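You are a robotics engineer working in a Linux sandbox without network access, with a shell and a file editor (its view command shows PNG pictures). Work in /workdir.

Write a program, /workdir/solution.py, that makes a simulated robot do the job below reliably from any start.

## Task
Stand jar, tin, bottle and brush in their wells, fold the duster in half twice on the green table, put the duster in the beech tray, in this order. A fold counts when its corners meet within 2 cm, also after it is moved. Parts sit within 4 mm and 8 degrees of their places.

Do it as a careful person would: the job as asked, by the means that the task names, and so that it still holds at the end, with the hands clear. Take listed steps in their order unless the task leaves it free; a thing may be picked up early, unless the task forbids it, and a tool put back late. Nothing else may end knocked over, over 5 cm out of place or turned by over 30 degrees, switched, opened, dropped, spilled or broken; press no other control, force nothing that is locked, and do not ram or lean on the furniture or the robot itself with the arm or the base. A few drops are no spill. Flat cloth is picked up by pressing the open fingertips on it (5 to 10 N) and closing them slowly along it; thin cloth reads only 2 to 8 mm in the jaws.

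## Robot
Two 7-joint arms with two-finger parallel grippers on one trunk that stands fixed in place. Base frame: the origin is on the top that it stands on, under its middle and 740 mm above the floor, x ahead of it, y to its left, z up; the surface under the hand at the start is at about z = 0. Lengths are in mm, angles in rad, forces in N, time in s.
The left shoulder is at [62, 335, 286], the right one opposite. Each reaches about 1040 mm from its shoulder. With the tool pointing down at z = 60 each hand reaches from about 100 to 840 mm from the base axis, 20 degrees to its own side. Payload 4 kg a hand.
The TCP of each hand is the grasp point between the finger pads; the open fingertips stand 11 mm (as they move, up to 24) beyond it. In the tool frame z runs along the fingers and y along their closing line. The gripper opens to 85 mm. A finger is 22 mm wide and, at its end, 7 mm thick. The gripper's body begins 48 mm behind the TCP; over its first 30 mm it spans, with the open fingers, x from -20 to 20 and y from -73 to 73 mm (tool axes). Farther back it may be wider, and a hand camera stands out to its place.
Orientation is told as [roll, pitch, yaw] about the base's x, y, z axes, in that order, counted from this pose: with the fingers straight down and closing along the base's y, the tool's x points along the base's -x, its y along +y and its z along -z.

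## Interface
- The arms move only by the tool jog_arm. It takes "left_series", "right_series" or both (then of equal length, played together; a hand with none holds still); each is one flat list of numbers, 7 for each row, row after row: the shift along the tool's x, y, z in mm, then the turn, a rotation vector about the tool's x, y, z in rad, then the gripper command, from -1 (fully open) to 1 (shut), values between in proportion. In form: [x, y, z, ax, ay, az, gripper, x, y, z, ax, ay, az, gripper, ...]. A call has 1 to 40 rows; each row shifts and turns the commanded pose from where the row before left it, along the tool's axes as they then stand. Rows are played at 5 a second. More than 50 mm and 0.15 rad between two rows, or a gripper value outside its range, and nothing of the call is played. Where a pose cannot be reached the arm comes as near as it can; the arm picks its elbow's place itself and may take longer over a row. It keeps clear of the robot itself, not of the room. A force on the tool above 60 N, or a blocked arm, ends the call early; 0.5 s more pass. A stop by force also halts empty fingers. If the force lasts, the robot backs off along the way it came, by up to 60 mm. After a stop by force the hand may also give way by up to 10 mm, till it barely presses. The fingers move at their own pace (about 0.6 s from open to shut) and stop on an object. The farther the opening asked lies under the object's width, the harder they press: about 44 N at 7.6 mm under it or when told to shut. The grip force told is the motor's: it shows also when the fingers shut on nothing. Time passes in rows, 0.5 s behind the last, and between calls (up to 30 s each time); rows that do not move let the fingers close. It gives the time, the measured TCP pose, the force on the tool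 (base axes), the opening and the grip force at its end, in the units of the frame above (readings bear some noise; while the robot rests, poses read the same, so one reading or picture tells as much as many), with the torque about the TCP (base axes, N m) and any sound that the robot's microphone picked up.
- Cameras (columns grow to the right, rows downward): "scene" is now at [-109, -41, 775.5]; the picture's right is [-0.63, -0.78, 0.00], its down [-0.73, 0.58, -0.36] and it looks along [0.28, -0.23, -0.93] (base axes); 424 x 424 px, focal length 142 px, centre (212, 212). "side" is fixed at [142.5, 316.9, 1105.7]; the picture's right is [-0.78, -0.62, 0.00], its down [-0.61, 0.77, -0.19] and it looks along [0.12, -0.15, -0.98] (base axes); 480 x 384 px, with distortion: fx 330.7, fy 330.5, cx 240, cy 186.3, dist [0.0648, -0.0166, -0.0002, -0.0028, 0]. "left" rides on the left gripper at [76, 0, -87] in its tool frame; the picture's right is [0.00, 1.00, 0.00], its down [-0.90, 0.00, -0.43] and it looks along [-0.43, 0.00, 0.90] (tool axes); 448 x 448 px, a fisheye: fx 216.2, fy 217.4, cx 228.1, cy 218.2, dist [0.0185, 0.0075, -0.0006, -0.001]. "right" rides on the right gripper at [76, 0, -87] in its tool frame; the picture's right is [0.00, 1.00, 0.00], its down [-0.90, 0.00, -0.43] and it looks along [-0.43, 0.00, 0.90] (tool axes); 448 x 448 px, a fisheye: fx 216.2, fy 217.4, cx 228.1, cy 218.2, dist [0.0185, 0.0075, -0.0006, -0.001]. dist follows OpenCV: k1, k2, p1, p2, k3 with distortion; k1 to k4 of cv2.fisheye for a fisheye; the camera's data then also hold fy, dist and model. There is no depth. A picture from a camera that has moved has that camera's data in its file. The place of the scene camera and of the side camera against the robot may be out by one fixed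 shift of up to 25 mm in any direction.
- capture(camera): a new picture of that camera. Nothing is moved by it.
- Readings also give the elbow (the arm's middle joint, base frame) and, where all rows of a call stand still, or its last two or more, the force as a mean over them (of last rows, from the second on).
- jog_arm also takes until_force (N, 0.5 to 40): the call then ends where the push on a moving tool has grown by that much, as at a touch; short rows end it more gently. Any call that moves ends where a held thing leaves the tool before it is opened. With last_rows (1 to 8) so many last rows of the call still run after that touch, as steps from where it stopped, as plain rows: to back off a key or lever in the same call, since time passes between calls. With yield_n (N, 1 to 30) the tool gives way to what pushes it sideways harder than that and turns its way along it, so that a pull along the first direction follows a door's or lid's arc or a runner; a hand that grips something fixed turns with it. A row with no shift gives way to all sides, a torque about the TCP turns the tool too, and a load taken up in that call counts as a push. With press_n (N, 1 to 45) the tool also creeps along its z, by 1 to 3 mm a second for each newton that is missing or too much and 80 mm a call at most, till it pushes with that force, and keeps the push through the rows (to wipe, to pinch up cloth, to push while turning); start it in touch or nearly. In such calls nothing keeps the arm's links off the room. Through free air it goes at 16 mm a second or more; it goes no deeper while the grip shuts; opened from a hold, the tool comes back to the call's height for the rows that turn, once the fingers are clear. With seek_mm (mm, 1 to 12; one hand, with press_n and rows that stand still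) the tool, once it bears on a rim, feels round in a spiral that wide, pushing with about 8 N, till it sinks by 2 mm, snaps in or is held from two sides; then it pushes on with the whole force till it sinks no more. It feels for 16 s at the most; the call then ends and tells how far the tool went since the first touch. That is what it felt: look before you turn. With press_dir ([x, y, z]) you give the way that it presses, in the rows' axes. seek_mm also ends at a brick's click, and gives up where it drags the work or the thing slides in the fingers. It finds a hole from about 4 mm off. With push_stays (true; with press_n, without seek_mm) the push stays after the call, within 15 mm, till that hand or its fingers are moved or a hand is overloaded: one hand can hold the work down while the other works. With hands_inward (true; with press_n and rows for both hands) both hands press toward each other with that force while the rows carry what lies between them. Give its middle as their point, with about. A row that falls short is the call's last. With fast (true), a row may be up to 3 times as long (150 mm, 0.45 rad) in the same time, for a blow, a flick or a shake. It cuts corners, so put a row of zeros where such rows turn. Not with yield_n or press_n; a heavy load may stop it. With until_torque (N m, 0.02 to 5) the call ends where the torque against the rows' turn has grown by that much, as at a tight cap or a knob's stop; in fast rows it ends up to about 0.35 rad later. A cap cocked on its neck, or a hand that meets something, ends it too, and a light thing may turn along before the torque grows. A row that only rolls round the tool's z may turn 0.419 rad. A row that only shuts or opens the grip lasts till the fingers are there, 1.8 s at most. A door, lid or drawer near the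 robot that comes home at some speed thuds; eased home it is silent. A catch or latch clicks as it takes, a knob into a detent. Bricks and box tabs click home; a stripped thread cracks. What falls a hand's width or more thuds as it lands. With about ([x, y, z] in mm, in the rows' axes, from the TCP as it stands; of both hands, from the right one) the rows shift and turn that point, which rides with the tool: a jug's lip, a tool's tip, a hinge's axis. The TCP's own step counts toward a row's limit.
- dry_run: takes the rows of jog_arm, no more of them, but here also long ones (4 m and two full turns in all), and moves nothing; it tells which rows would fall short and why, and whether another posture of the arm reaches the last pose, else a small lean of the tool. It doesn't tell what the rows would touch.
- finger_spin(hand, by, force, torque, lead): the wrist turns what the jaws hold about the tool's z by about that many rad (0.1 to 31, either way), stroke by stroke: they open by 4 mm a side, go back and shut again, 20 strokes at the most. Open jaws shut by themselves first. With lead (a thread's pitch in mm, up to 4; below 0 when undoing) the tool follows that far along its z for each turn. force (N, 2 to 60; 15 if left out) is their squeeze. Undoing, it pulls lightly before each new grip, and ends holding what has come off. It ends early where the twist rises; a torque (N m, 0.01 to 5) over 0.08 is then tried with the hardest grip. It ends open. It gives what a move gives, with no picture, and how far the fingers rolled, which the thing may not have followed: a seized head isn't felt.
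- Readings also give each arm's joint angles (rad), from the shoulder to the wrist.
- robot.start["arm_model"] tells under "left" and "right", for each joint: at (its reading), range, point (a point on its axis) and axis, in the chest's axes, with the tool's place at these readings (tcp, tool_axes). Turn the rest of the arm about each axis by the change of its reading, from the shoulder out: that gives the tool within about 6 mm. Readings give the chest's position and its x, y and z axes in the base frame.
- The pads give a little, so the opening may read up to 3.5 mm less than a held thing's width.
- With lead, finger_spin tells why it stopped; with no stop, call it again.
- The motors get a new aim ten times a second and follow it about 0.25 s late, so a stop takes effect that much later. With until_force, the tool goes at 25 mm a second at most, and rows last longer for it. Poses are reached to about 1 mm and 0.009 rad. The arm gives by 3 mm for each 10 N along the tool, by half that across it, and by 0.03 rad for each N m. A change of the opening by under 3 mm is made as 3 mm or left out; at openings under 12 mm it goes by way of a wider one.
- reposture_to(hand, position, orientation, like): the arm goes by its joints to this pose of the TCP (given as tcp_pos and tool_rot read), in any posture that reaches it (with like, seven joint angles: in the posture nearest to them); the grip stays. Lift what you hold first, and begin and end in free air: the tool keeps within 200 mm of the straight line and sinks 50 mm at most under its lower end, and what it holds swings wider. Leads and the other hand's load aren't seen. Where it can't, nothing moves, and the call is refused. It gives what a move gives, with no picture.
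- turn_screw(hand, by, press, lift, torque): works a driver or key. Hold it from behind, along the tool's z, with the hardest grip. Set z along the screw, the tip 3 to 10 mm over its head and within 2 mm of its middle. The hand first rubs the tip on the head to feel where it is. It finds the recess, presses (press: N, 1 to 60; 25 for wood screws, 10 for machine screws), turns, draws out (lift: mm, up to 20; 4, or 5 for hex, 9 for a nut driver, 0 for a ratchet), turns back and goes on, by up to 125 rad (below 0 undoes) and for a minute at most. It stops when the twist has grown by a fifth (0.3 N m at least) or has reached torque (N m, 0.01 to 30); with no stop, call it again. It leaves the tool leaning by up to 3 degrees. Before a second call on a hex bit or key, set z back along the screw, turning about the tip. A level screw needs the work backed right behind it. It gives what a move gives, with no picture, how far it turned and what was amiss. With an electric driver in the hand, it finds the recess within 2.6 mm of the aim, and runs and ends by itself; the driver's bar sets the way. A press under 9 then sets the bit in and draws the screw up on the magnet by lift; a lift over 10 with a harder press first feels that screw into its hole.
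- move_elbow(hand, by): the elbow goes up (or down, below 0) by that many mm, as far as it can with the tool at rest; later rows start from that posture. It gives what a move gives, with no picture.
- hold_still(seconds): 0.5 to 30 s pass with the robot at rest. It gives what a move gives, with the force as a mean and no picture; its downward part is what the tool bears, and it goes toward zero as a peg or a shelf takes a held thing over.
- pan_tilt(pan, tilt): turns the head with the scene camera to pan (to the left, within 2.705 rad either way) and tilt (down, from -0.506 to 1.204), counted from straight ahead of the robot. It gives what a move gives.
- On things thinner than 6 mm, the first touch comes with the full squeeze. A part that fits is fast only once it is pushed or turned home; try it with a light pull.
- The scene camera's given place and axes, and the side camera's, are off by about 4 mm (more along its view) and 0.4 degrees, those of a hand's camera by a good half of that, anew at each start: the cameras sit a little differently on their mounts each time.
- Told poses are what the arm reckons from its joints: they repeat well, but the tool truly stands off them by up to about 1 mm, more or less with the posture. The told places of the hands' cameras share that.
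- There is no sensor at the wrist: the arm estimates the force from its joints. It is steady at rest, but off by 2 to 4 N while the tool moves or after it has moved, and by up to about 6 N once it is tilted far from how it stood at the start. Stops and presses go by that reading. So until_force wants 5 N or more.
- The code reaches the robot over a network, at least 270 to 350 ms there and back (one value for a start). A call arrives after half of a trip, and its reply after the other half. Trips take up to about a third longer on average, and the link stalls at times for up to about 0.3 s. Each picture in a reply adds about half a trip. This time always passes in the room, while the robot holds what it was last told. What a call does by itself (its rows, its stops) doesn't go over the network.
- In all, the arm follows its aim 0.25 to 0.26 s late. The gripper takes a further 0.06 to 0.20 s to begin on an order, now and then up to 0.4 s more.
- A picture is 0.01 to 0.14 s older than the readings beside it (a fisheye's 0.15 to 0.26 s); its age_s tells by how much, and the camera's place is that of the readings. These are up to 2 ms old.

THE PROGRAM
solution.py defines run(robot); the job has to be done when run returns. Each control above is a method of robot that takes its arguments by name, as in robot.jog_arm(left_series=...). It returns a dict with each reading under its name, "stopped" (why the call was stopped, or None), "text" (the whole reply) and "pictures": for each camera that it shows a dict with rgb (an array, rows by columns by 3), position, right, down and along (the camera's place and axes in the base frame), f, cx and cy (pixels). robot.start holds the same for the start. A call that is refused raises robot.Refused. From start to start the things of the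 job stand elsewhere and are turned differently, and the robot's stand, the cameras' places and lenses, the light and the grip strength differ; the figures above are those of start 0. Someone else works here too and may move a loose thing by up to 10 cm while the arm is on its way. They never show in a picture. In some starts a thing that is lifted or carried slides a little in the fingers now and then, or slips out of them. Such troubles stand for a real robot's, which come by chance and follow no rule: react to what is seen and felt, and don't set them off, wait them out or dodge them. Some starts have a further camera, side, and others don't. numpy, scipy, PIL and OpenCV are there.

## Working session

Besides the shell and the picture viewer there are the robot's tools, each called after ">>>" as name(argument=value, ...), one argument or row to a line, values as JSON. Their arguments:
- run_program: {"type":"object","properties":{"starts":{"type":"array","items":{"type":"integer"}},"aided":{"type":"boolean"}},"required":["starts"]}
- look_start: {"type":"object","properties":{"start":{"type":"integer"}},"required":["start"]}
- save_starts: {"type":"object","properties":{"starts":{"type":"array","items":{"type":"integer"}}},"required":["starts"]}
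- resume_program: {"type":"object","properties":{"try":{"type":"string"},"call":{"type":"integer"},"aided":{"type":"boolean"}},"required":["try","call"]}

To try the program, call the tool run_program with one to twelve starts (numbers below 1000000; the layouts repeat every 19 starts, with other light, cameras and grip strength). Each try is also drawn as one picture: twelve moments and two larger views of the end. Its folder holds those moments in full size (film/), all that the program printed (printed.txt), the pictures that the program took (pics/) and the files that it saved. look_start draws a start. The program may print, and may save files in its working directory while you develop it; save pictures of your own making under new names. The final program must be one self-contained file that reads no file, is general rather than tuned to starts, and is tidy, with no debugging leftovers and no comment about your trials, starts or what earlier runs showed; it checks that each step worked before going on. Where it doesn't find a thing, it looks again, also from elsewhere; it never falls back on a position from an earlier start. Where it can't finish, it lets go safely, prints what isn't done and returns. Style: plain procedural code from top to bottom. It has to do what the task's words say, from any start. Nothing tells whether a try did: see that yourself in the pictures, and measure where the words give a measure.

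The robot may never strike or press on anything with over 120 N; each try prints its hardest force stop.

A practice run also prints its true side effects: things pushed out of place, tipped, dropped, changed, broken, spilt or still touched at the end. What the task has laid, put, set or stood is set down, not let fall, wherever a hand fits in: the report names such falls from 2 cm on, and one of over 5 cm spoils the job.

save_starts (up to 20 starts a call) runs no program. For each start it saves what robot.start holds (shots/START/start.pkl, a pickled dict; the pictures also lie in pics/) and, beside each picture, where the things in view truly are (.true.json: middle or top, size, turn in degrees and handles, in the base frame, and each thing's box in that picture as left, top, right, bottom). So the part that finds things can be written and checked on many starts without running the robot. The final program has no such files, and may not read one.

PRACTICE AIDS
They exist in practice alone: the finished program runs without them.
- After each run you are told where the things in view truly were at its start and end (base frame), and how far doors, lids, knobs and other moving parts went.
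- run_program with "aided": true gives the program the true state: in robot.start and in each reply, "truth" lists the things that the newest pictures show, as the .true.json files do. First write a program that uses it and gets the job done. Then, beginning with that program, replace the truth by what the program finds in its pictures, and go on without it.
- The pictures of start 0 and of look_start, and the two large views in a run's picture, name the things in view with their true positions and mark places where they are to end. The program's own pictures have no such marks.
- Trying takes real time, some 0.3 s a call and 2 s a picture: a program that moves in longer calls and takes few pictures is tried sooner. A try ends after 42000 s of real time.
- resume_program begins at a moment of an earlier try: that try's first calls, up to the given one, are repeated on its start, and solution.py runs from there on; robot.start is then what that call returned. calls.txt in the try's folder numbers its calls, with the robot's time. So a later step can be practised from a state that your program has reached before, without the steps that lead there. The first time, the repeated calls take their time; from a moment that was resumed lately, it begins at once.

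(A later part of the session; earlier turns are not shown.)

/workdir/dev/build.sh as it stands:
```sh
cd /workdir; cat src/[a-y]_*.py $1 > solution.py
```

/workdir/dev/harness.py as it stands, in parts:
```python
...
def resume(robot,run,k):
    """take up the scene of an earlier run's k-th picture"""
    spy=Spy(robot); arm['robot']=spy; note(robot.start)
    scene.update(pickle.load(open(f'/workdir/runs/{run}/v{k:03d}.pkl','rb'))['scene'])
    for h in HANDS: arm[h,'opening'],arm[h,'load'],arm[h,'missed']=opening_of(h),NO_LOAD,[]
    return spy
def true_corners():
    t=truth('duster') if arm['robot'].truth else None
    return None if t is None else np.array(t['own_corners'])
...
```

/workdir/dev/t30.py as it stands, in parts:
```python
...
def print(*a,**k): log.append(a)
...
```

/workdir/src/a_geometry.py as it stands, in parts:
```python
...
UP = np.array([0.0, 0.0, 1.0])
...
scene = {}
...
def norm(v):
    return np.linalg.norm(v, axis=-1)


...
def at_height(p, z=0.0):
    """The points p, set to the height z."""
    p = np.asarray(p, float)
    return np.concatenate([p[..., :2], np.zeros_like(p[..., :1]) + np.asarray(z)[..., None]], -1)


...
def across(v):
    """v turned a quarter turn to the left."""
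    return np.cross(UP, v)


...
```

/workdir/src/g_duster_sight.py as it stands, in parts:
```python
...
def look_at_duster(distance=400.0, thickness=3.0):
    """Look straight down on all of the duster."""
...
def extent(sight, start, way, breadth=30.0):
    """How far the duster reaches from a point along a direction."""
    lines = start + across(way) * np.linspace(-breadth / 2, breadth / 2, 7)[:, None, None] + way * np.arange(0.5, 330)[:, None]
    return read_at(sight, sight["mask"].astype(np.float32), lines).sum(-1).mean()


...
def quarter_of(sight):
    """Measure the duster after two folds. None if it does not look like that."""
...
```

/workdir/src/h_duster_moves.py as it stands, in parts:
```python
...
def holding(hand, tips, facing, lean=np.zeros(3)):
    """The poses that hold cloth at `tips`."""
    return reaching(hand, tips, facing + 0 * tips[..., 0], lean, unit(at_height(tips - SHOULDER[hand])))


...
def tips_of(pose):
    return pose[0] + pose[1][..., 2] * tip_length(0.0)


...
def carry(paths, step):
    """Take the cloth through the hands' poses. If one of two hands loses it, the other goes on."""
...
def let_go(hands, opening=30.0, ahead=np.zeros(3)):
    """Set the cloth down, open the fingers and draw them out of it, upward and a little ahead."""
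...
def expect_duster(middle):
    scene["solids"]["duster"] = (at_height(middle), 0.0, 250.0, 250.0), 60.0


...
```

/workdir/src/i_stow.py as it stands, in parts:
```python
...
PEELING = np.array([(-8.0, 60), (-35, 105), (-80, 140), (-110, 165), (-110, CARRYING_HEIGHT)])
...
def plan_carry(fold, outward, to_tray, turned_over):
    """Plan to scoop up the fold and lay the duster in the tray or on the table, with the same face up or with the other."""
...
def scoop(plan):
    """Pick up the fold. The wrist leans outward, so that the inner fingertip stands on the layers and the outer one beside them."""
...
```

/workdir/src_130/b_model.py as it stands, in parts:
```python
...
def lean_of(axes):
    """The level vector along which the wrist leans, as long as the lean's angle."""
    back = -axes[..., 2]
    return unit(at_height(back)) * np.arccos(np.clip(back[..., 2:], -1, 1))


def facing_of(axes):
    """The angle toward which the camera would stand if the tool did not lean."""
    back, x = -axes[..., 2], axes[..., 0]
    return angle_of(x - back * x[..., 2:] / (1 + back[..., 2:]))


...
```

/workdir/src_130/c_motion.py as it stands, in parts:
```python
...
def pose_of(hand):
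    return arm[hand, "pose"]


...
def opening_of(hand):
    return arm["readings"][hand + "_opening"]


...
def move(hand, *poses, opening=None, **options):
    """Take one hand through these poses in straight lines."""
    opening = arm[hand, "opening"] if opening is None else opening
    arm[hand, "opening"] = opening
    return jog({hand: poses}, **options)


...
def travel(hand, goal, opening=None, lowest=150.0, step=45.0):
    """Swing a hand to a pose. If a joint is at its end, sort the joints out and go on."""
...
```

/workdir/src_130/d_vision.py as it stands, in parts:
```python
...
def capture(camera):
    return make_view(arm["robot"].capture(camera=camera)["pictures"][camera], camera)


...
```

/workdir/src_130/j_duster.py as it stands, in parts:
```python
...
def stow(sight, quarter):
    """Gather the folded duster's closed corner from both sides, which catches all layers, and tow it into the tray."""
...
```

```bash
cd /workdir && grep -E "^sight|^tip|^pair|^hang|^fold plan|^line" runs/134_start90/log.txt | cut -c1-170 | head -150
```

```text
sight v028 t=230 area 0.19 whole True []
hang left -0.38 [-37. 733.   0.] -> [[310.0, 36.0, 448.0], [310.0, -400.0, 11.0]]
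sight v030 t=300 area 0.25 whole True [(0.87, [311.0, -196.0]), (0.62, [240.0, -364.0])]
pair 2.84 330 [[299.0, -227.0, 0.0], [265.0, -405.0, 0.0]] -> [[170.0, -75.0, 11.0], [170.0, -405.0, 11.0]] [-1.  0.  0.]
sight v034 t=388 area 0.29 whole False [(0.95, [244.0, -300.0]), (0.81, [177.0, -88.0]), (0.69, [260.0, -284.0])]
pair 2.42 330 [[164.0, -117.0, 0.0], [186.0, -365.0, 0.0]] -> [[170.0, -75.0, 11.0], [170.0, -405.0, 11.0]] [-1.  0.  0.]
sight v035 t=450 area 0.56 whole True [(1.02, [310.0, -155.0]), (1.02, [272.0, -404.0]), (1.02, [218.0, -287.0]), (0.77, [180.0, -71.0])]
pair 4.15 184 [[309.0, -190.0, 0.0], [282.0, -372.0, 0.0]] -> [[361.0, -276.0, 11.0], [179.0, -244.0, 11.0]] [-0.17 -0.98  0.  ]
sight v037 t=512 area 0.65 whole True [(1.02, [400.0, -296.0]), (0.81, [178.0, -213.0])]
pair 3.84 160 [[211.0, -245.0, 0.0], [366.0, -285.0, 0.0]] -> [[171.0, -286.0, 11.0], [329.0, -314.0, 11.0]] [-0.17 -0.98  0.  ]
sight v038 t=591 area 0.78 whole True [(1.02, [413.0, -83.0]), (0.78, [131.0, -273.0])]
pair 3.0 164 [[380.0, -77.0, 0.0], [218.0, -53.0, 0.0]] -> [[170.0, -98.0, 11.0], [170.0, -262.0, 11.0]] [-1.  0.  0.]
sight v039 t=664 area 0.90 whole True [(1.02, [171.0, -320.0]), (1.02, [407.0, -53.0]), (0.54, [428.0, -309.0])]
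tip [ 171. -320.    0.] 30.5
tip [407. -53.   0.] 28.5
tip [ 428. -309.    0.] 18.3
pair 2.97 164 [[373.0, -55.0, 0.0], [209.0, -69.0, 0.0]] -> [[170.0, -98.0, 11.0], [170.0, -262.0, 11.0]] [-1.  0.  0.]
sight v040 t=727 area 0.84 whole True [(1.02, [410.0, -39.0]), (0.71, [161.0, -63.0]), (0.55, [177.0, -306.0])]
tip [410. -39.   0.] 33.0
tip [161. -63.   0.] 18.0
tip [ 177. -306.    0.] 15.0
pair 2.65 180 [[375.0, -41.0, 0.0], [196.0, -58.0, 0.0]] -> [[170.0, -90.0, 11.0], [170.0, -270.0, 11.0]] [-1.  0.  0.]
sight v041 t=805 area 0.90 whole True [(1.02, [166.0, -303.0]), (1.02, [170.0, -49.0])]
tip [ 166. -303.    0.] 22.7
tip [170. -49.   0.] 34.9
pair 2.58 180 [[383.0, -52.0, 0.0], [203.0, -50.0, 0.0]] -> [[170.0, -90.0, 11.0], [170.0, -270.0, 11.0]] [-1.  0.  0.]
sight v042 t=874 area 0.95 whole True [(1.02, [411.0, -20.0]), (1.02, [161.0, -298.0]), (1.02, [424.0, -282.0])]
tip [411. -20.   0.] 30.4
tip [ 161. -298.    0.] 34.9
tip [ 424. -282.    0.] 18.0
pair 2.88 192 [[377.0, -22.0, 0.0], [186.0, -38.0, 0.0]] -> [[170.0, -84.0, 11.0], [170.0, -276.0, 11.0]] [-1.  0.  0.]
sight v043 t=940 area 0.94 whole True [(1.02, [408.0, -338.0]), (1.02, [167.0, -58.0]), (0.78, [153.0, -308.0])]
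tip [ 408. -338.    0.] 32.3
tip [167. -58.   0.] 29.5
tip [ 153. -308.    0.] 25.1
pair 2.44 196 [[395.0, -70.0, 0.0], [199.0, -60.0, 0.0]] -> [[199.0, 25.0, 11.0], [101.0, -145.0, 11.0]] [-0.87  0.5   0.  ]
sight v044 t=1015 area 0.87 whole True [(0.99, [88.0, -162.0]), (0.94, [320.0, -272.0]), (0.55, [200.0, 50.0])]
tip [  88. -162.    0.] 33.7
tip [ 320. -272.    0.] 24.9
tip [200.  50.   0.] 20.4
pair 2.48 188 [[118.0, -176.0, 0.0], [290.0, -259.0, 0.0]] -> [[154.0, -87.0, 11.0], [186.0, -273.0, 11.0]] [-0.98 -0.17  0.  ]
sight v045 t=1081 area 0.93 whole True [(1.02, [402.0, -30.0]), (1.02, [141.0, -63.0]), (0.93, [179.0, -309.0])]
tip [402. -30.   0.] 27.3
tip [141. -63.   0.] 33.6
tip [ 179. -309.    0.] 25.5
line [0.4 1.1 1.7] [-0.6 -2.4 -5.3] 264 [ 2.  -9.2] [16.4 26. ]
pair 3.25 192 [[367.0, -34.0, 0.0], [176.0, -60.0, 0.0]] -> [[170.0, -84.0, 11.0], [170.0, -276.0, 11.0]] [-1.  0.  0.]
sight v046 t=1154 area 0.91 whole True [(1.02, [412.0, -24.0]), (1.02, [171.0, -303.0])]
tip [412. -24.   0.] 30.9
tip [ 171. -303.    0.] 33.9
pair 2.48 180 [[377.0, -28.0, 0.0], [198.0, -45.0, 0.0]] -> [[170.0, -90.0, 11.0], [170.0, -270.0, 11.0]] [-1.  0.  0.]
sight v047 t=1214 area 0.92 whole True [(1.02, [406.0, -345.0]), (1.02, [167.0, -66.0])]
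tip [ 406. -345.    0.] 32.0
tip [167. -66.   0.] 33.1
pair 2.9 184 [[385.0, -78.0, 0.0], [201.0, -67.0, 0.0]] -> [[170.0, -88.0, 11.0], [170.0, -272.0, 11.0]] [-1.  0.  0.]
sight v048 t=1281 area 0.92 whole True [(1.02, [409.0, -19.0]), (1.02, [168.0, -294.0]), (0.86, [162.0, -53.0])]
tip [409. -19.   0.] 33.6
tip [ 168. -294.    0.] 33.1
tip [162. -53.   0.] 26.6
pair 2.98 140 [[375.0, -22.0, 0.0], [235.0, -34.0, 0.0]] -> [[170.0, -110.0, 11.0], [170.0, -250.0, 11.0]] [-1.  0.  0.]
sight v049 t=1356 area 0.78 whole True [(1.02, [154.0, -76.0]), (0.77, [410.0, -115.0])]
pair 3.41 192 [[188.0, -75.0, 0.0], [377.0, -107.0, 0.0]] -> [[406.0, -280.0, 11.0], [214.0, -280.0, 11.0]] [-0. -1.  0.]
sight v051 t=1441 area 0.20 whole True []
pair 4.85 136 [[252.0, 62.0, 8.0], [389.0, 72.0, 0.0]] -> [[170.0, -72.0, 11.0], [170.0, -208.0, 11.0]] [-1.  0.  0.]
sight v052 t=1512 area 0.53 whole True [(1.02, [417.0, -68.0]), (0.89, [332.0, -201.0])]
hang right -0.79 [260. -18.   0.] -> [[310.0, 36.0, 448.0], [310.0, -400.0, 11.0]]
sight v053 t=1543 area 0.48 whole True [(1.02, [430.0, -307.0]), (0.87, [251.0, -131.0]), (0.84, [257.0, -353.0])]
pair 1.66 330 [[280.0, -152.0, 0.0], [342.0, -395.0, 0.0]] -> [[170.0, -75.0, 11.0], [170.0, -405.0, 11.0]] [-1.  0.  0.]
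sight v054 t=1604 area 0.58 whole True [(1.02, [382.0, -222.0]), (0.64, [246.0, -327.0])]
pair 2.96 140 [[185.0, -145.0, 0.0], [227.0, -279.0, 0.0]] -> [[170.0, -110.0, 11.0], [170.0, -250.0, 11.0]] [-1.  0.  0.]
sight v056 t=1671 area 0.83 whole True [(1.02, [350.0, -339.0]), (1.02, [381.0, -79.0]), (1.02, [137.0, -308.0])]
tip [ 350. -339.    0.] 27.8
tip [381. -79.   0.] 29.9
tip [ 137. -308.    0.] 34.6
pair 2.97 164 [[347.0, -75.0, 0.0], [185.0, -57.0, 0.0]] -> [[170.0, -98.0, 11.0], [170.0, -262.0, 11.0]] [-1.  0.  0.]
sight v057 t=1738 area 0.70 whole True [(1.02, [426.0, -254.0]), (1.02, [414.0, -96.0]), (0.98, [167.0, -277.0]), (0.65, [159.0, -63.0])]
pair 2.91 192 [[381.0, -91.0, 0.0], [191.0, -64.0, 0.0]] -> [[170.0, -84.0, 11.0], [170.0, -276.0, 11.0]] [-1.  0.  0.]
sight v058 t=1812 area 0.94 whole True [(1.02, [408.0, -30.0]), (1.02, [166.0, -314.0]), (0.62, [424.0, -292.0])]
```

```bash
cd /workdir && cat > dev/q55.py <<'E'
import sys,glob,json,numpy as np
for f in sorted(glob.glob(f'/workdir/runs/{sys.argv[1]}_*/stow.jsonl')):
    for l in open(f):
        D=json.loads(l); F=D['f']; G=F.get('G',{})
        h=F['half']; print(f[-13:-11],'lead',F.get('lead'),'tilt',round(G.get('tilt',0),2),G.get('hand','')[:1],G.get('open'),'dep',np.round(h['depths']).astype(int).tolist(),'hem',np.round(h['hems']).astype(int).tolist(),'C',[tuple(c) for c in F['C']],'drag',F['drag'])
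        for E in D['states']:
            if 'way' not in E: continue
            C=np.array(E['C'],float); u=(C[:,0]+C[:,1])/2**.5; v=(C[:,0]-C[:,1])/2**.5; out=np.array(E['out']); way=np.array(E['way'])
            if np.cross(out,-way)[2]<0: u,v=v,u
            g=max(np.linalg.norm(a-b) for a in C for b in C); V=E.get('V',{})
            if g<45 and 'trouble' not in V: print('      ',E['tag'],round(g),' '.join(f'({a:.0f},{b:.0f},z{z:.0f})' for a,b,z in zip(u,v,C[:,2])),V.get('lead',''),V.get('lifted',''),E['v'],E.get('close'),E.get('back'))
E
python dev/q55.py 134; python dev/q53.py 132 | cut -c1-200
```

```text
86 lead 0.62 tilt 0.4 l [10.8, 4.9] dep [121, 124, 137] hem [33, 31, 23] C [(24, 163, 1), (-4, -147, 1), (7, -156, 12), (12, 149, 2)] drag 150.0
87 lead 0.4 tilt 0.4 r [3.6, 4.4] dep [134, 135, 134] hem [27, 26, 24] C [(5, 156, 1), (8, -146, 4), (-1, -157, 6), (4, 154, 8)] drag 150.0
       q 21 (4,-1,z2) (0,-3,z5) (8,1,z10) (-11,3,z1)   46 47 48
       Q 20 (6,3,z3) (-2,-5,z1) (-11,4,z1) (7,-1,z10) 0.2 [3.6] 49 50 51
       Q 16 (4,-4,z1) (-3,-3,z5) (5,6,z10) (-6,-1,z1) 0.2 [6.5] 52 53 54
       t 30 (6,-6,z6) (4,-8,z11) (-12,18,z7) (3,-4,z5) 0.2 [3.6] 55 56 57
88 lead 0.4 tilt 0.4 r [3.1, 2.8] dep [135, 132, 133] hem [25, 28, 26] C [(4, -159, 9), (2, 151, 3), (5, 157, 1), (12, -157, 5)] drag 150.0
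88 lead 0.62 tilt 0.4 l [4.5, 4.9] dep [134, 133, 134] hem [23, 26, 23] C [(6, 156, 4), (5, -156, 1), (9, -161, 2), (12, 155, 1)] drag 150.0
       q 13 (-6,1,z1) (0,-1,z9) (5,2,z8) (1,-1,z6)   56 57 58
       q 26 (-14,10,z2) (4,-4,z7) (8,-4,z5) (3,-3,z4) 0.5 [3.8] 59 60 61
       t 24 (-7,10,z5) (1,-10,z16) (5,-1,z13) (1,1,z11) 0.5 [5.2] 62 63 64
88 lead 0.62 tilt 0.4 r [4.5, 2.4] dep [132, 132, 131] hem [23, 28, 23] C [(7, 158, 6), (11, -143, 19), (6, -162, 2), (17, 155, 1)] drag 150.0
       q 31 (6,3,z13) (-19,-11,z1) (5,8,z1) (8,0,z1)   80 81 82
89 lead 0.62 tilt 0.4 r [4.4, 3.2] dep [134, 131, 133] hem [24, 29, 25] C [(9, 157, 11), (11, 157, 1), (6, -160, 3), (5, -153, 5)] drag 150.0
       q 20 (-13,1,z1) (5,-4,z1) (7,1,z3) (1,1,z7)   57 58 59
       q 14 (-9,1,z1) (4,-3,z1) (4,3,z5) (0,-1,z8) 0.5 [4.0] 60 61 62
       q 14 (-8,1,z1) (5,-2,z1) (3,4,z5) (1,-3,z9) 0.5 [3.6] 63 64 65
       T 15 (-1,0,z16) (4,0,z14) (4,2,z5) (-7,-1,z5) 0.2 [4.0] 66 67 68
91 lead 0.4 tilt 0.4 l [4.1, 3.7] dep [135, 134, 137] hem [24, 26, 25] C [(6, 159, 1), (2, 152, 2), (6, -159, 3), (9, -156, 2)] drag 150.0
       q 19 (3,0,z3) (-11,4,z1) (3,0,z5) (6,-3,z4)   64 65 66
       t 9 (3,1,z7) (-4,-1,z5) (-4,2,z9) (4,-3,z9) 0.2 [3.7] 67 68 69
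92 lead 0.4 tilt 0.39 r [4.0, 2.5] dep [133, 135, 135] hem [20, 27, 21] C [(25, 160, 4), (17, -155, 1), (8, -159, 2), (25, 135, 7)] drag 150.0
       q 25 (10,3,z6) (7,-8,z2) (-3,7,z2) (-13,-1,z14)   49 50 51
93 lead 0.4 tilt 0.4 l [4.1, 3.6] dep [133, 135, 135] hem [24, 25, 22] C [(1, 150, 8), (10, 151, 8), (5, -161, 3), (1, -156, 3)] drag 150.0
       q 17 (-9,-2,z1) (4,-6,z1) (7,4,z2) (-1,4,z4)   47 48 49
       Q 22 (3,-1,z8) (8,-4,z10) (1,4,z1) (-12,1,z1) 0.2 [3.1] 50 51 52
       t 16 (-7,6,z14) (3,-6,z19) (4,2,z7) (1,-2,z5) 0.5 [4.1] 53 54 55
93 lead 0.4 tilt 0.4 r [4.1, 2.4] dep [133, 134, 134] hem [25, 27, 24] C [(10, 161, 2), (6, -153, 4), (0, -155, 5), (10, 145, 3)] drag 150.0
       q 23 (8,4,z3) (7,-8,z1) (-10,7,z2) (-5,-2,z7)   79 80 81
       Q 28 (4,-3,z2) (8,-9,z14) (4,9,z5) (-16,3,z5) 0.2 [2.9] 82 83 84
94 lead 0.4 tilt 0.4 l [2.8, 2.1] dep [135, 131, 131] hem [22, 25, 23] C [(26, -164, 1), (7, -151, 6), (-4, 157, 1), (12, 150, 1)] drag 150.0
94 lead 0.62 tilt 0.39 l [4.5, 3.1] dep [134, 134, 133] hem [25, 26, 25] C [(0, 156, 1), (8, -155, 1), (1, -155, 1), (0, 148, 2)] drag 150.0
       q 32 (9,1,z1) (9,-4,z3) (1,0,z5) (-21,4,z11)   66 67 68
95 lead 0.62 tilt 0.29 l [4.0, 3.2] dep [134, 128, 132] hem [23, 25, 23] C [(0, -158, 2), (7, -152, 1), (9, 162, 1), (16, 150, 3)] drag 150.0
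       q 37 (5,13,z5) (8,1,z2) (7,-1,z1) (-21,-13,z3)   42 43 44
       T 40 (-17,23,z5) (10,-7,z8) (12,-2,z11) (-6,-14,z10) 0.2 [3.2] 45 46 47
96 lead 0.62 tilt 0.4 l [3.9, 2.8] dep [131, 132, 137] hem [24, 27, 24] C [(10, -161, 1), (8, -155, 5), (5, 160, 8), (8, 154, 1)] drag 150.0
       q 19 (4,4,z1) (-3,7,z7) (-4,-1,z1) (3,-10,z2)   46 47 48
       t 15 (6,-1,z7) (-2,-1,z13) (-6,7,z5) (3,-6,z6) 0.5 [2.8] 49 50 51
       T 22 (7,-4,z5) (-14,1,z5) (2,6,z10) (5,-2,z6) 0.2 [3.1] 53 54 55
96 lead 0.62 tilt 0.4 r [3.9, 3.6] dep [134, 133, 134] hem [25, 25, 25] C [(11, -159, 1), (2, -154, 4), (1, 160, 9), (11, 156, 1)] drag 150.0
       q 22 (5,-2,z3) (-13,3,z1) (1,4,z18) (7,-4,z4)   100 101 102
       Q 25 (6,-1,z1) (-1,4,z8) (-11,7,z2) (6,-11,z1) 0.5 [2.8] 103 104 105
       q 20 (7,0,z2) (-6,2,z9) (-6,7,z1) (5,-9,z3) 0.5 [3.6] 106 107 108
       t 22 (8,-4,z9) (-6,-7,z15) (-7,11,z5) (5,-1,z8) 0.5 [3.6] 109 110 111
73 c 3.5 t 0.4 0.2 r shut [3.1, 2.7] [2.7, 3.1] dep [132, 129, 134] hem [24, 26, 22] C [(4, 2), (5, 10), (6, 12), (17, 9)] drag 150.0
74 c 3.5 t 0.5 0.3 r shut [4.0, 5.2] [4.8, 3.6] dep [134, 134, 135] hem [25, 27, 25] C [(8, 1), (7, 1), (4, 3), (3, 2)] drag 150.0
       q 14 (1,-1,z1) (5,-1,z2) (3,1,z4) (-9,1,z1) 
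       t 11 (1,1,z6) (4,-1,z7) (1,3,z9) (-7,-1,z5) [4.8]
74 c 6.5 t 0.5 0.5 l shut [10.8, 4.0] [10.3, 4.0] dep [136, 132, 135] hem [22, 26, 21] C [(11, 3), (3, 5), (5, 2), (14, 1)] drag 150.0
75 c 5.0 t 0.5 0.5 l shut [2.5, 2.8] [2.5, 2.8] dep [137, 134, 133] hem [22, 26, 25] C [(6, 1), (11, 1), (7, 13), (2, 4)] drag 150.0
75 c 5.0 t 0.4 0.4 l shut [4.0, 4.0] [4.0, 4.0] dep [136, 135, 133] hem [22, 26, 25] C [(5, 1), (9, 1), (5, 9), (1, 3)] drag 150.0
       q 21 (4,2,z1) (4,-6,z4) (4,-2,z13) (-11,6,z1) 
       t 16 (4,1,z6) (4,-5,z9) (-1,-1,z19) (-7,4,z5) [5.3]
76 c 3.5 t 0.4 0.41 r shut [4.3, 2.9] [2.9, 4.3] dep [130, 131, 132] hem [24, 26, 24] C [(1, 3), (2, 1), (5, 1), (3, 9)] drag 150.0
77 c 6.5 t 0.5 0.4 r shut [4.5, 3.6] [3.6, 4.5] dep [133, 124, 117] hem [25, 33, 39] C [(12, 8), (7, 5), (14, 2), (-4, 9)] drag 150.0
78 c 5.0 t 0.5 0.5 l shut [2.4, 4.4] [2.4, 4.4] dep [134, 132, 129] hem [25, 28, 26] C [(8, 1), (5, 5), (2, 5), (2, 1)] drag 150.0
79 c 5.0 t 0.4 0.4 l shut [6.7, 3.3] [4.1, 3.0] dep [134, 134, 137] hem [23, 27, 24] C [(7, 5), (10, 3), (10, 5), (9, 6)] drag 150.0
       q 25 (-1,-1,z1) (6,-7,z1) (8,4,z9) (-13,5,z11) 
       t 18 (-4,8,z5) (6,-4,z5) (6,1,z14) (-10,-4,z13) [3.7]
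80 c 5.0 t 0.5 0.49 r shut [3.6, 2.9] [2.9, 3.6] dep [123, 127, 131] hem [34, 32, 26] C [(8, 10), (13, 2), (-3, 2), (12, 5)] drag 150.0
80 c 6.5 t 0.4 0.4 r shut [3.6, 4.4] [4.4, 3.6] dep [127, 126, 128] hem [28, 30, 26] C [(6, 9), (7, 1), (3, 3), (7, 8)] drag 150.0
       q 16 (-8,2,z1) (1,-1,z2) (4,1,z6) (2,-4,z12) 
       t 22 (-8,6,z5) (-1,2,z6) (5,-1,z10) (3,-8,z17) [3.6]
81 c 6.5 t 0.5 0.5 l shut [2.9, 3.6] [2.9, 3.6] dep [136, 133, 133] hem [24, 26, 25] C [(2, 1), (10, 1), (6, 2), (9, 14)] drag 150.0
82 c 6.5 t 0.5 0.5 l shut [4.0, 4.0] [4.0, 4.0] dep [134, 134, 135] hem [25, 27, 24] C [(9, 2), (13, 1), (3, 15), (4, 6)] drag 150.0
       q 19 (6,0,z1) (1,-4,z3) (3,1,z15) (-9,4,z1) 
       t 35 (11,-6,z5) (7,-13,z9) (-13,15,z13) (-5,4,z5) [3.5]
82 c 5.0 t 0.5 0.5 l shut [3.5, 8.8] [3.5, 2.0] dep [135, 133, 133] hem [23, 28, 27] C [(6, 14), (7, 1), (11, 1), (22, 14)] drag 150.0
       q 12 (-6,-2,z3) (-1,-1,z5) (2,6,z1) (4,-4,z1) 
       t 11 (-4,4,z7) (-3,-4,z12) (2,4,z6) (4,-2,z5) [2.9]
84 c 5.0 t 0.4 0.4 l shut [4.8, 3.3] [3.9, 3.3] dep [133, 129, 135] hem [25, 28, 22] C [(11, 14), (11, 1), (14, 3), (12, 3)] drag 150.0
       q 29 (2,-4,z25) (6,-3,z2) (4,-1,z1) (-11,7,z1) 
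       t 20 (-2,1,z25) (1,-3,z8) (4,1,z6) (-2,2,z5) [3.6]
85 c 6.5 t 0.4 0.4 r shut [4.4, 4.4] [4.4, 4.0] dep [134, 132, 136] hem [26, 27, 21] C [(12, 6), (7, 1), (4, 3), (12, 17)] drag 150.0
       q 16 (3,-1,z1) (3,1,z5) (5,1,z7) (-10,0,z1) 
       t 19 (2,1,z5) (6,-3,z10) (4,-1,z11) (-11,3,z5) [5.6]
```

```bash
cd /workdir && python - <<'E'
import json,glob
for f in sorted(glob.glob('runs/132_*/stow.jsonl')):
    for l in open(f):
        D=json.loads(l)
        for E in D['states']:
            print(f[5:16],E['tag'],E.get('t'),E.get('call'),E['v'],E.get('close'),E.get('back'),D['f'].get('call'),D['way'])
E
tail -5 runs/132_start74/calls.txt | cut -c1-200; ls -la runs/132_start74 | head -8; ls runs | tail -20; cat src/c_motion.py
```

```text
132_start73 q 1294.9 384 58 59 None 363 [0.7071067811865476, 0.7071067811865475, 0.0]
132_start74 q 487.5 154 37 38 None 132 [-0.3420201433256687, 0.9396926207859084, 0.0]
132_start74 t 536.2 172 42 43 None 132 [-0.3420201433256687, 0.9396926207859084, 0.0]
132_start74 q 1008.8 306 59 60 None 285 [0.4999999999999997, 0.8660254037844388, 0.0]
132_start75 q 940.0 277 47 48 None 254 [1.0, -2.4492935982947064e-16, 0.0]
132_start75 q 1275.2 368 59 60 None 345 [1.0, -2.4492935982947064e-16, 0.0]
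132_start75 t 1330.9 386 64 65 None 345 [1.0, -2.4492935982947064e-16, 0.0]
132_start76 q 781.1 233 42 43 None 211 [0.5735764363510462, 0.8191520442889918, 0.0]
132_start77 q 568.5 188 42 43 None 168 [0.9396926207859084, -0.3420201433256686, 0.0]
132_start79 q 1180.6 343 52 53 None 321 [0.6427876096865386, -0.7660444431189787, 0.0]
132_start79 t 1254.7 365 57 58 None 321 [0.6427876096865386, -0.7660444431189787, 0.0]
132_start80 q 772.3 255 62 63 None 235 [-0.6427876096865395, -0.7660444431189779, 0.0]
132_start80 q 1117.0 350 74 75 None 329 [-0.766044443118978, -0.6427876096865393, 0.0]
132_start80 t 1198.0 372 79 80 None 329 [-0.766044443118978, -0.6427876096865393, 0.0]
132_start81 q 999.7 298 50 51 None 273 [6.123233995736766e-17, 1.0, 0.0]
132_start82 q 872.7 259 46 47 None 239 [0.9396926207859084, -0.3420201433256686, 0.0]
132_start82 t 912.6 276 51 52 None 239 [0.9396926207859084, -0.3420201433256686, 0.0]
132_start82 q 1477.5 436 69 70 None 411 [0.9396926207859084, -0.3420201433256686, 0.0]
132_start82 t 1518.3 453 74 75 None 411 [0.9396926207859084, -0.3420201433256686, 0.0]
132_start84 q 471.9 155 36 37 None 134 [0.6427876096865386, -0.7660444431189787, 0.0]
132_start84 t 527.5 173 41 42 None 134 [0.6427876096865386, -0.7660444431189787, 0.0]
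132_start85 q 925.4 290 49 50 None 269 [-0.9063077870366497, 0.4226182617406999, 0.0]
132_start85 t 985.3 309 54 55 None 269 [-0.9063077870366497, 0.4226182617406999, 0.0]
391 1340.4 s jog_arm
392 1341.7 s jog_arm
393 1348.9 s jog_arm
394 1352.8 s jog_arm
395 1353.2 s capture
total 43388
drwxr-xr-x   4 agent agent    4096 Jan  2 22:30 .
drwxr-xr-x 253 agent agent   12288 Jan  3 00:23 ..
-rw-r--r--   1 agent agent    7900 Jan  1  1970 calls.txt
drwxr-xr-x   2 agent agent    4096 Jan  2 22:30 film
-rw-r--r--   1 agent agent 1267366 Jan  1  1970 film.png
-rw-r--r--   1 agent agent   12331 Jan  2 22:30 log.txt
drwxr-xr-x   2 agent agent    4096 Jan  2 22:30 pics
132_start78
132_start79
132_start80
132_start81
132_start82
132_start84
132_start85
133_start74
134_start83
134_start86
134_start87
134_start88
134_start89
134_start90
134_start91
134_start92
134_start93
134_start94
134_start95
134_start96


# ---------------------------------------------------------------- motion

def note(reply):
    """Keep the readings of a reply."""
    arm["readings"] = reply
    for hand in HANDS:
        axes = Rotation.from_euler("xyz", reply[hand + "_tool_rot"]).as_matrix() @ TOOL_DOWN
        arm[hand, "pose"] = np.array(reply[hand + "_tcp_pos"], float), axes
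    return reply


def pose_of(hand):
    return arm[hand, "pose"]


def aim_of(hand):
    """The pose from which the next row counts: it differs from the true one while the hand presses."""
    return arm.get((hand, "aim"), pose_of(hand))


def opening_of(hand):
    return arm["readings"][hand + "_opening"]


def shifted(pose, shift):
    return pose[0] + shift, pose[1]


def rows_along(paths, openings, step):
    """Cut the hands' paths into rows of equal number."""
    rows = {hand: [] for hand in paths}
    now = {hand: aim_of(hand) + (arm[hand, "opening"],) for hand in paths}
    for index in range(len(next(iter(paths.values())))):
        goal = {hand: tuple(paths[hand][index]) + (openings[hand][index],) for hand in paths}
        turns = {hand: turn_between(now[hand][1], goal[hand][1]) for hand in paths}
        count = max(max(1, math.ceil(norm(goal[hand][0] - now[hand][0]) / step), math.ceil(norm(turns[hand]) / 0.14))
                    for hand in paths)
        for hand in paths:
            for part in range(count):
                axes = now[hand][1] @ turn(turns[hand] * part / count)
                opening = now[hand][2] + (goal[hand][2] - now[hand][2]) * (part + 1) / count
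                rows[hand].append([*((goal[hand][0] - now[hand][0]) / count @ axes), *(turns[hand] / count),
                                   np.clip(1 - opening / 42.5, -1, 1)])
        now = goal
    return rows


def jog(paths, openings=None, step=45.0, pressing=False, **options):
    """Take the hands through their lists of poses together. Tells whether they got to the end."""
    if openings is None:
        openings = {hand: [arm[hand, "opening"]] * len(paths[hand]) for hand in paths}
    rows = rows_along(paths, openings, step)
    arrived = True
    for first in range(0, len(next(iter(rows.values()))), 40):
        series = {hand + "_series": [float(v) for row in rows[hand][first:first + 40] for v in row] for hand in rows}
        reply = note(arm["robot"].jog_arm(**series, **options))
        for hand in rows:
            arm[hand, "opening"] = 42.5 * (1 - series[hand + "_series"][-1])
            arm.pop((hand, "aim"), None)
        if reply["stopped"] or "out of reach" in reply["text"]:
            arrived = False
            break
    if arrived and pressing:
        for hand in paths:
            arm[hand, "aim"] = tuple(paths[hand][-1])
    return arrived


def move(hand, *poses, opening=None, **options):
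    """Take one hand through these poses in straight lines."""
    opening = arm[hand, "opening"] if opening is None else opening
    arm[hand, "opening"] = opening
    return jog({hand: poses}, **options)


def set_opening(hand, opening, rows=1):
    """Open or shut a hand where it stands."""
    return move(hand, *[aim_of(hand)] * rows, opening=opening)


def to_polar(hand, pose):
    """A pose as seen from the arm's foot: bearing, radius, height, lean outward and sideways, spin."""
    offset = at_height(pose[0] - SHOULDER[hand])
    bearing, lean = angle_of(offset), lean_of(pose[1])
    return np.array([bearing, norm(offset), pose[0][2], lean @ heading(bearing), lean @ across(heading(bearing)),
                     wrap(facing_of(pose[1]) - bearing)])


def from_polar(hand, polar):
    bearing, radius, height, outward, sideways, spin = np.moveaxis(np.asarray(polar, float), -1, 0)
    way = heading(bearing)
    lean = way * outward[..., None] + across(way) * sideways[..., None]
    return at_height(SHOULDER[hand] + way * radius[..., None], height), tool_axes(bearing + spin, lean)


def polar_ends(hand, goal):
    """The present pose and the goal in polar terms, with the spins counted as the wrist joint counts them."""
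    start, end = to_polar(hand, aim_of(hand)), to_polar(hand, goal)
    present = -SIDE[hand] * arm["readings"][hand + "_joint angles"][6]
    start[5] = present + wrap(start[5] - present)
    wrist_bearing = angle_of(elbow_and_wrist(hand, goal)[1] - SHOULDER[hand])
    wanted = wrap(facing_of(goal[1]) - wrist_bearing)
    end[5] = wanted + wrap(end[5] - wanted)
    return start, end


def polar_path(hand, stations):
    """Poses along curves round the arm's foot through these polar stations."""
    polars = []
    for a, b in zip(stations, stations[1:]):
        positions, axes = from_polar(hand, np.linspace(a, b, 11))
        length = max(norm(np.diff(positions, axis=0)).max() / 44,
                     max(norm(turn_between(p, q)) for p, q in zip(axes, axes[1:])) / 0.135)
        polars += list(np.linspace(a, b, 1 + max(1, math.ceil(10 * length)))[1:])
    return from_polar(hand, np.array(polars))


def way_to(hand, goal, opening, lowest):
    """Poses along a low way to the goal that keeps the hand clear of everything, and what it holds over the table."""
    start, end = polar_ends(hand, goal)
    hull = np.concatenate([hand_hull(arm[hand, "opening"] if opening is None else opening), arm[hand, "load"]])
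    holding_something = len(arm[hand, "load"]) > 0 or arm[hand, "opening"] < 1
    ways = []
    for floor in (lowest, lowest + 25, lowest + 50, lowest + 80, lowest + 120):
        first, last = (np.r_[s[:2], max(s[2], floor), s[3:]] for s in (start, end))
        for radius, rise in ((None, 0), (300, 0), (400, 0), (520, 0), (300, 120), (400, 120), (520, 120)):
            between = [first + (last - first) * s for s in (0.2, 0.8) if radius]
            stations = [first, *(np.r_[s[0], radius, s[2] + rise, s[3:]] for s in between), last]
            path = polar_path(hand, [first] + stations)
            points = in_base(path, hull)
            cost = np.max(strain(hand, path) + tight(room_gap(hand, path), 15, 60)
                          + tight(arm_gap(hand, path, pose_of(OTHER[hand])), 25, 80)
                          + 3 * tight(np.minimum(things_gap(points), points[..., 2].min(-1)), 5, 16)
                          + holding_something * np.minimum(tight(-box_distance(path[0], scene["table"]), 0, 60), 1))
            ways.append((max(cost, 0.4) + 0.2 * bool(radius) + floor / 1000, stations))
            if cost < 0.4:
                break
    stations = min(ways, key=lambda way: way[0])[1]
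    return zip(*polar_path(hand, [start] + [s for s in stations if norm(s - start) > 0 and norm(s - end) > 0] + [end]))


def travel(hand, goal, opening=None, lowest=150.0, step=45.0):
    """Swing a hand to a pose. If a joint is at its end, sort the joints out and go on."""
    for attempt in range(3):
        if attempt or wrist_is_flipped(hand):
            sort_joints(hand)
        if move(hand, *way_to(hand, goal, opening, lowest), opening=opening, step=step):
            raise_elbow(hand, 130)
            return
        if arm["readings"]["stopped"]:
            break
    arm[hand, "missed"].append(goal)
    raise Trouble(f"the {hand} hand did not get there: {arm['readings']['stopped'] or 'out of reach'}")


def wrist_is_flipped(hand):
    twist, bend = arm["readings"][hand + "_joint angles"][4:6]
    return abs(twist) > 2.1 and bend < -0.3


def sort_joints(hand):
    """Bring the arm back to its usual posture, at a high pose with the wrist nearly straight, where that takes little room."""
    present = to_polar(hand, pose_of(hand))
    polars = np.array([[present[0] + swing, radius, 300, -lean, 0, np.clip(present[5], -1, 1)]
                       for swing in (0, -0.4, 0.4, -0.8, 0.8) for radius in range(380, 601, 20) for lean in np.arange(0.3, 1.2, 0.05)])
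    poses = from_polar(hand, polars)
    costs = (strain(hand, poses) + tight(room_gap(hand, poses), 60, 150) + 4 * np.abs(joint_angles(hand, poses)[:, 5] - 0.25)
             + tight(arm_gap(hand, poses, pose_of(OTHER[hand])), 60, 150) + 0.2 * np.abs(polars[:, 0] - present[0]))
    pose = from_polar(hand, polars[np.argmin(costs)])
    move(hand, *way_to(hand, pose, None, 250.0))
    print("sort", hand, arm["readings"][hand + "_joint angles"])  # DEBUG
    reposture(hand, pose)
    print("sorted", hand, arm["readings"][hand + "_joint angles"])  # DEBUG


def raise_elbow(hand, slack):
    """Bring the elbow back up if it has swung aside by more than `slack`."""
    stray = elbow_and_wrist(hand, pose_of(hand))[0] - arm["readings"][hand + "_elbow"]
    if norm(stray) > slack and stray[2] > 6:
        note(arm["robot"].move_elbow(hand=hand, by=float(stray[2])))


def reposture(hand, goal):
    """Go to a pose in free air by the joints, ending with the elbow up."""
    angles = Rotation.from_matrix(goal[1] @ TOOL_DOWN).as_euler("xyz")
    try:
        note(arm["robot"].reposture_to(hand=hand, position=goal[0].tolist(), orientation=angles.tolist(),
                                       like=joint_angles(hand, goal).tolist()))
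    except arm["robot"].Refused as refusal:
        raise Trouble(f"the {hand} hand cannot get there: {refusal}") from refusal
    arm.pop((hand, "aim"), None)


def choose_parks():
    """Give each arm a high pose on its own side that is out of the other's way."""
    scene["park"] = {}
    for hand in HANDS:
        bearings = SIDE[hand] * np.arange(1.6, -0.1, -0.1)
        poses = from_polar(hand, [[bearing, 300, 330, 0, 0, 0] for bearing in bearings])
        gaps = room_gap(hand, poses)
        best = int(np.argmax(gaps >= min(100, gaps.max())))
        scene["park"][hand] = poses[0][best], poses[1][best]


def park(hand):
    if norm(pose_of(hand)[0] - scene["park"][hand][0]) > 20:
        travel(hand, scene["park"][hand])
        raise_elbow(hand, 70)


def go(hand, goal, **options):
    """Travel to a pose with the other arm parked."""
    park(OTHER[hand])
    travel(hand, goal, **options)
```

```bash
cd /workdir && cat > dev/x56.py <<'E'
def cs(hand,way):
    capture(hand); C=true_corners()
    if C is None: return None
    t=at_height(tips_of(pose_of(hand))); return np.c_[(C-t)@way,(C-t)@across(way),C[:,2]]
def fmt(C): return 'none' if C is None else ' '.join(f'({a:.0f},{b:.0f},{z:.0f})' for a,b,z in C)
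def summary(C):
    D=C-np.r_[C.mean(0)[:2],0]; return f'g{max(norm(a-b) for a in C for b in C):.0f} '+fmt(D)
BASE=[(-258,147,0),(-238,129,.03),(-201,115,.06),(-134,101,.1),(-72,64,.13),(-26,27,.16),(0,11,.2)]
VAR=dict(
 base=BASE,
 lowdrag=[(a-50,z,l) for a,z,l in BASE]+[(0,11,.2)],
 graze=[(-300,165,0),(-290,150,0),(-230,140,0),(-140,125,0),(-100,100,.1),(-60,64,.13),(-22,27,.16),(0,11,.2)],
 leaned=[(-258,160,.7),(-238,135,.7),(-201,115,.7),(-134,101,.7),(-72,64,.7),(-26,27,.7),(0,14,.7)],
 back=[(-258,160,-.5),(-238,135,-.5),(-201,115,-.5),(-134,101,-.5),(-72,64,-.5),(-26,27,-.5),(0,14,-.5)],
 nodrag=[(-150,160,0),(-140,140,0),(-120,118,0),(-100,100,0),(-62,64,0),(-24,27,0),(0,11,0)],
)
def run(robot):
    spy=resume(robot,'132_start74',38); spy.quiet=True
    scene['last fold']=np.array([-0.3420201433256687,0.9396926207859084,0.0])
    try:
      for names in (['base','lowdrag','graze'],['leaned','back','nodrag'],['graze','leaned','base']):
        sight=look_at_duster(240.,6.); q=quarter_of(sight)
        if q is None: print('! lost'); return
        outward=-min(q['ways'],key=lambda w:w@scene['last fold'])
        plan=plan_carry(sight['box'][0]+outward*extent(sight,sight['box'][0],outward),outward,False,False)
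        hand,take,path,way=plan['hand'],plan['take'],plan['path'],plan['way']
        scoop(plan)
        tips=at_height(tips_of(pose_of(hand))+outward*PEELING[:,:1],PEELING[:,1])
        carry({hand:holding(hand,tips,facing_of(take[1]),lean_of(take[1]))},20.)
        travel(hand,(path[0][0],path[1][0]),lowest=min(path[0][0,2],pose_of(hand)[0][2]),step=30.)
        end=at_height(tips_of(path)[-1]); facing=facing_of(path[1][-1])
        print('!',hand,'opening',opening_of(hand),'hanging',fmt(cs(hand,way)))
        for n,name in enumerate(names):
            print('!',name)
            S=VAR[name]
            if n:
                move(hand,*[holding(hand,end+way*a+UP*z,facing,way*0) for a,z in ((-8,60),(-35,105),(-80,140),(-110,175),(S[0][0],175))],step=20.)
            for k,(a,z,l) in enumerate(S):
                move(hand,holding(hand,end+way*a+UP*z,facing,way*l),step=20.)
                C=cs(hand,way)
                if k in (0,1,2,3,len(S)-1): print('!   ',a,z,fmt(C))
            print('!    held',summary(C))
        scene['last fold']=way; expect_duster(tips_of(pose_of(hand))-way*56)
        let_go([hand],30.,way*.3); print('!    released',summary(cs(hand,way)))
    except Trouble as t: print('TROUBLE',t)
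    except Exception: print('TROUBLE',traceback.format_exc()[-900:])
E
sh dev/build.sh "dev/harness.py dev/x56.py"; sed -n 150,158p runs/132_start74/calls.txt
```

```text
150 479.2 s jog_arm
151 479.5 s capture
152 483.7 s jog_arm
153 487.5 s jog_arm
154 487.8 s capture
155 491.1 s jog_arm
156 491.4 s capture
157 494.9 s jog_arm
158 495.2 s capture
```

>>> resume_program(
  try="132_start74",
  call=157,
  aided=true,
)

```text
start 74: the program ran to its end; ended at 739 s after 177 calls; force stops 0; side effects: none; picture: runs/135_start74/film.png
truly, at the start (base frame, mm): oak holder middle [278.0, 169.0, 14.0], turned 98.0 degrees; beeswax jar middle [402.0, 336.0, 27.0], turned -117.0 degrees; polish tin middle [478.0, 134.0, 43.0], turned -93.0 degrees; oil bottle middle [414.0, 95.0, 50.0], turned -146.0 degrees; stubby brush middle [362.0, 177.0, 45.0], turned -1.0 degrees; duster middle [140.0, 771.0, 24.0], its own corners [[81.0, 776.0, 1.0], [164.0, 864.0, 1.0], [203.0, 836.0, 1.0], [162.0, 642.0, 1.0]], 22% lying open; green table top [165.0, 260.0, 0.0], turned 90.0 degrees; beech tray top [410.0, 760.0, 4.0], turned 86.0 degrees; polish board middle [449.0, 177.0, 4.0], turned 86.0 degrees; beech tray middle [410.0, 760.0, 13.0], turned 86.0 degrees
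truly, at the end (base frame, mm): oak holder middle [278.0, 169.0, 14.0], turned 98.0 degrees; beeswax jar middle [287.0, 99.0, 35.0], turned -49.0 degrees; polish tin middle [281.0, 156.0, 43.0], turned -40.0 degrees; oil bottle middle [274.0, 203.0, 50.0], turned -93.0 degrees; stubby brush middle [268.0, 246.0, 53.0], turned 52.0 degrees; duster middle [372.0, -227.0, 8.0], its own corners [[324.0, -316.0, 1.0], [324.0, -320.0, 1.0], [321.0, -282.0, 7.0], [342.0, -289.0, 1.0]], 25% lying open; green table top [165.0, 260.0, 0.0], turned 90.0 degrees; beech tray top [410.0, 760.0, 4.0], turned 86.0 degrees; polish board middle [449.0, 177.0, 4.0], turned 86.0 degrees
140,74,1) (-145,75,2) (-142,81,2) (-129,77,1)
!    held g16 (-1,-3,1) (-6,-2,2) (-3,4,2) (10,-0,1)
!    released g16 (-1,-3,1) (-6,-2,2) (-3,4,2) (10,-0,1)
! right opening 4.3 hanging (26,58,115) (15,62,115) (13,66,121) (33,63,121)
! leaned
!    -258 160 (14,51,8) (4,55,9) (-0,55,17) (25,50,10)
!    -238 135 (-7,56,1) (-21,61,1) (-22,60,2) (4,56,1)
!    -201 115 (-46,58,2) (-58,62,1) (-59,61,2) (-35,59,1)
!    -134 101 (-82,73,1) (-93,74,1) (-94,72,2) (-71,77,1)
!    0 14 (-145,69,3) (-148,72,4) (-140,83,1) (-137,75,1)
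!    held g15 (-2,-6,3) (-6,-3,4) (2,8,1) (6,0,1)
! back
!    -258 160 (16,65,9) (8,65,9) (-0,63,13) (17,69,16)
!    -238 135 (-5,68,1) (-14,67,1) (-24,68,1) (7,65,1)
!    -201 115 (-44,69,1) (-52,67,2) (-60,70,1) (-31,67,1)
!    -134 101 (-75,73,1) (-82,69,1) (-91,78,1) (-61,74,1)
!    0 14 (-134,73,1) (-141,70,1) (-144,73,2) (-122,75,1)
!    held g22 (1,0,1) (-6,-3,1) (-9,0,2) (13,2,1)
! nodrag
!    -150 160 (10,68,8) (-1,66,9) (-6,67,14) (12,70,14)
!    -140 140 (20,64,1) (4,66,1) (-6,65,1) (28,59,1)
!    -120 118 (-2,65,1) (-17,66,1) (-30,72,1) (6,60,1)
!    -100 100 (-23,65,2) (-38,65,4) (-50,72,1) (-15,60,1)
!    0 11 (-99,74,1) (-114,75,1) (-135,78,1) (-90,70,1)
!    held g46 (10,-0,1) (-4,1,1) (-26,4,1) (20,-4,1)
!    released g46 (11,-0,1) (-5,-0,2) (-25,5,1) (20,-4,1)
! right opening 4.3 hanging (18,41,109) (1,44,107) (-6,58,148) (25,49,113)
! graze
!    -300 165 (7,43,9) (-11,45,8) (-12,58,49) (14,52,14)
!    -290 150 (2,46,-6) (-8,44,-8) (-7,56,33) (15,54,1)
!    -230 140 (-30,59,1) (-41,55,1) (-15,54,23) (-9,59,1)
!    -140 125 (-56,63,1) (-65,59,1) (-23,57,8) (-38,64,1)
!    0 11 (-149,61,1) (-155,55,8) (-120,86,1) (-137,68,1)
!    held g47 (-9,-6,1) (-15,-12,8) (20,18,1) (3,0,1)
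! leaned
!    -258 160 (-1,32,1) (-17,38,1) (-19,58,50) (7,39,1)
!    -238 135 (-25,35,1) (-58,47,-11) (-27,54,26) (-18,43,3)
!    -201 115 (-59,37,1) (-96,45,-6) (-50,49,12) (-56,44,4)
!    -134 101 (-88,56,1) (-99,55,2) (-51,54,2) (-82,48,1)
!    0 14 (-155,49,2) (-161,46,6) (-103,74,3) (-149,44,1)
!    held g64 (-13,-4,2) (-19,-7,6) (39,21,3) (-7,-9,1)
! base
!    -258 147 (23,36,1) (9,40,1) (-15,52,30) (28,39,2)
!    -238 129 (3,38,1) (-22,36,1) (-25,54,13) (8,40,2)
!    -201 115 (-34,37,1) (-60,35,1) (-60,54,15) (-29,40,3)
!    -134 101 (-86,57,1) (-96,58,1) (-61,53,6) (-61,32,1)
!    0 11 (-150,56,1) (-154,56,1) (-115,58,7) (-123,38,1)
!    held g40 (-14,4,1) (-18,4,1) (20,6,7) (12,-14,1)
!    released g39 (-14,4,1) (-18,4,1) (20,7,7) (13,-14,1)
```

```bash
cd /workdir; grep '^!' runs/135_start74/log.txt | head -28
```

```text
! right opening 4.3 hanging (32,64,121) (14,69,121) (9,64,126) (39,65,125)
! base
!    -258 147 (21,66,1) (4,68,1) (0,63,7) (25,66,5)
!    -238 129 (1,64,1) (-17,69,1) (-19,64,1) (10,63,1)
!    -201 115 (-34,64,1) (-53,69,1) (-56,66,1) (-29,65,1)
!    -134 101 (-70,77,1) (-77,80,1) (-83,84,1) (-56,77,1)
!    0 11 (-140,74,1) (-143,77,2) (-141,80,3) (-130,75,1)
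!    held g12 (-2,-3,1) (-4,0,2) (-3,4,3) (8,-1,1)
! lowdrag
!    -308 147 (16,67,1) (-1,70,1) (-1,71,8) (21,67,4)
!    -288 129 (-5,65,1) (-23,70,1) (-21,72,3) (3,65,1)
!    -251 115 (-39,65,1) (-59,70,1) (-59,75,1) (-35,67,1)
!    -184 101 (-69,77,1) (-78,77,1) (-82,84,2) (-55,77,1)
!    0 11 (-139,75,1) (-143,76,2) (-141,82,2) (-130,77,1)
!    held g13 (-1,-3,1) (-5,-1,2) (-3,4,2) (8,-1,1)
! graze
!    -300 165 (15,67,19) (-3,70,19) (-2,70,26) (18,69,23)
!    -290 150 (10,68,4) (-9,70,5) (-7,72,11) (12,70,7)
!    -230 140 (-21,76,1) (-27,73,1) (-24,77,2) (2,71,1)
!    -140 125 (-45,77,1) (-52,78,1) (-54,85,1) (-26,78,1)
!    0 11 (-140,74,1) (-145,75,2) (-142,81,2) (-129,77,1)
!    held g16 (-1,-3,1) (-6,-2,2) (-3,4,2) (10,-0,1)
!    released g16 (-1,-3,1) (-6,-2,2) (-3,4,2) (10,-0,1)
! right opening 4.3 hanging (26,58,115) (15,62,115) (13,66,121) (33,63,121)
! leaned
!    -258 160 (14,51,8) (4,55,9) (-0,55,17) (25,50,10)
!    -238 135 (-7,56,1) (-21,61,1) (-22,60,2) (4,56,1)
!    -201 115 (-46,58,2) (-58,62,1) (-59,61,2) (-35,59,1)
```

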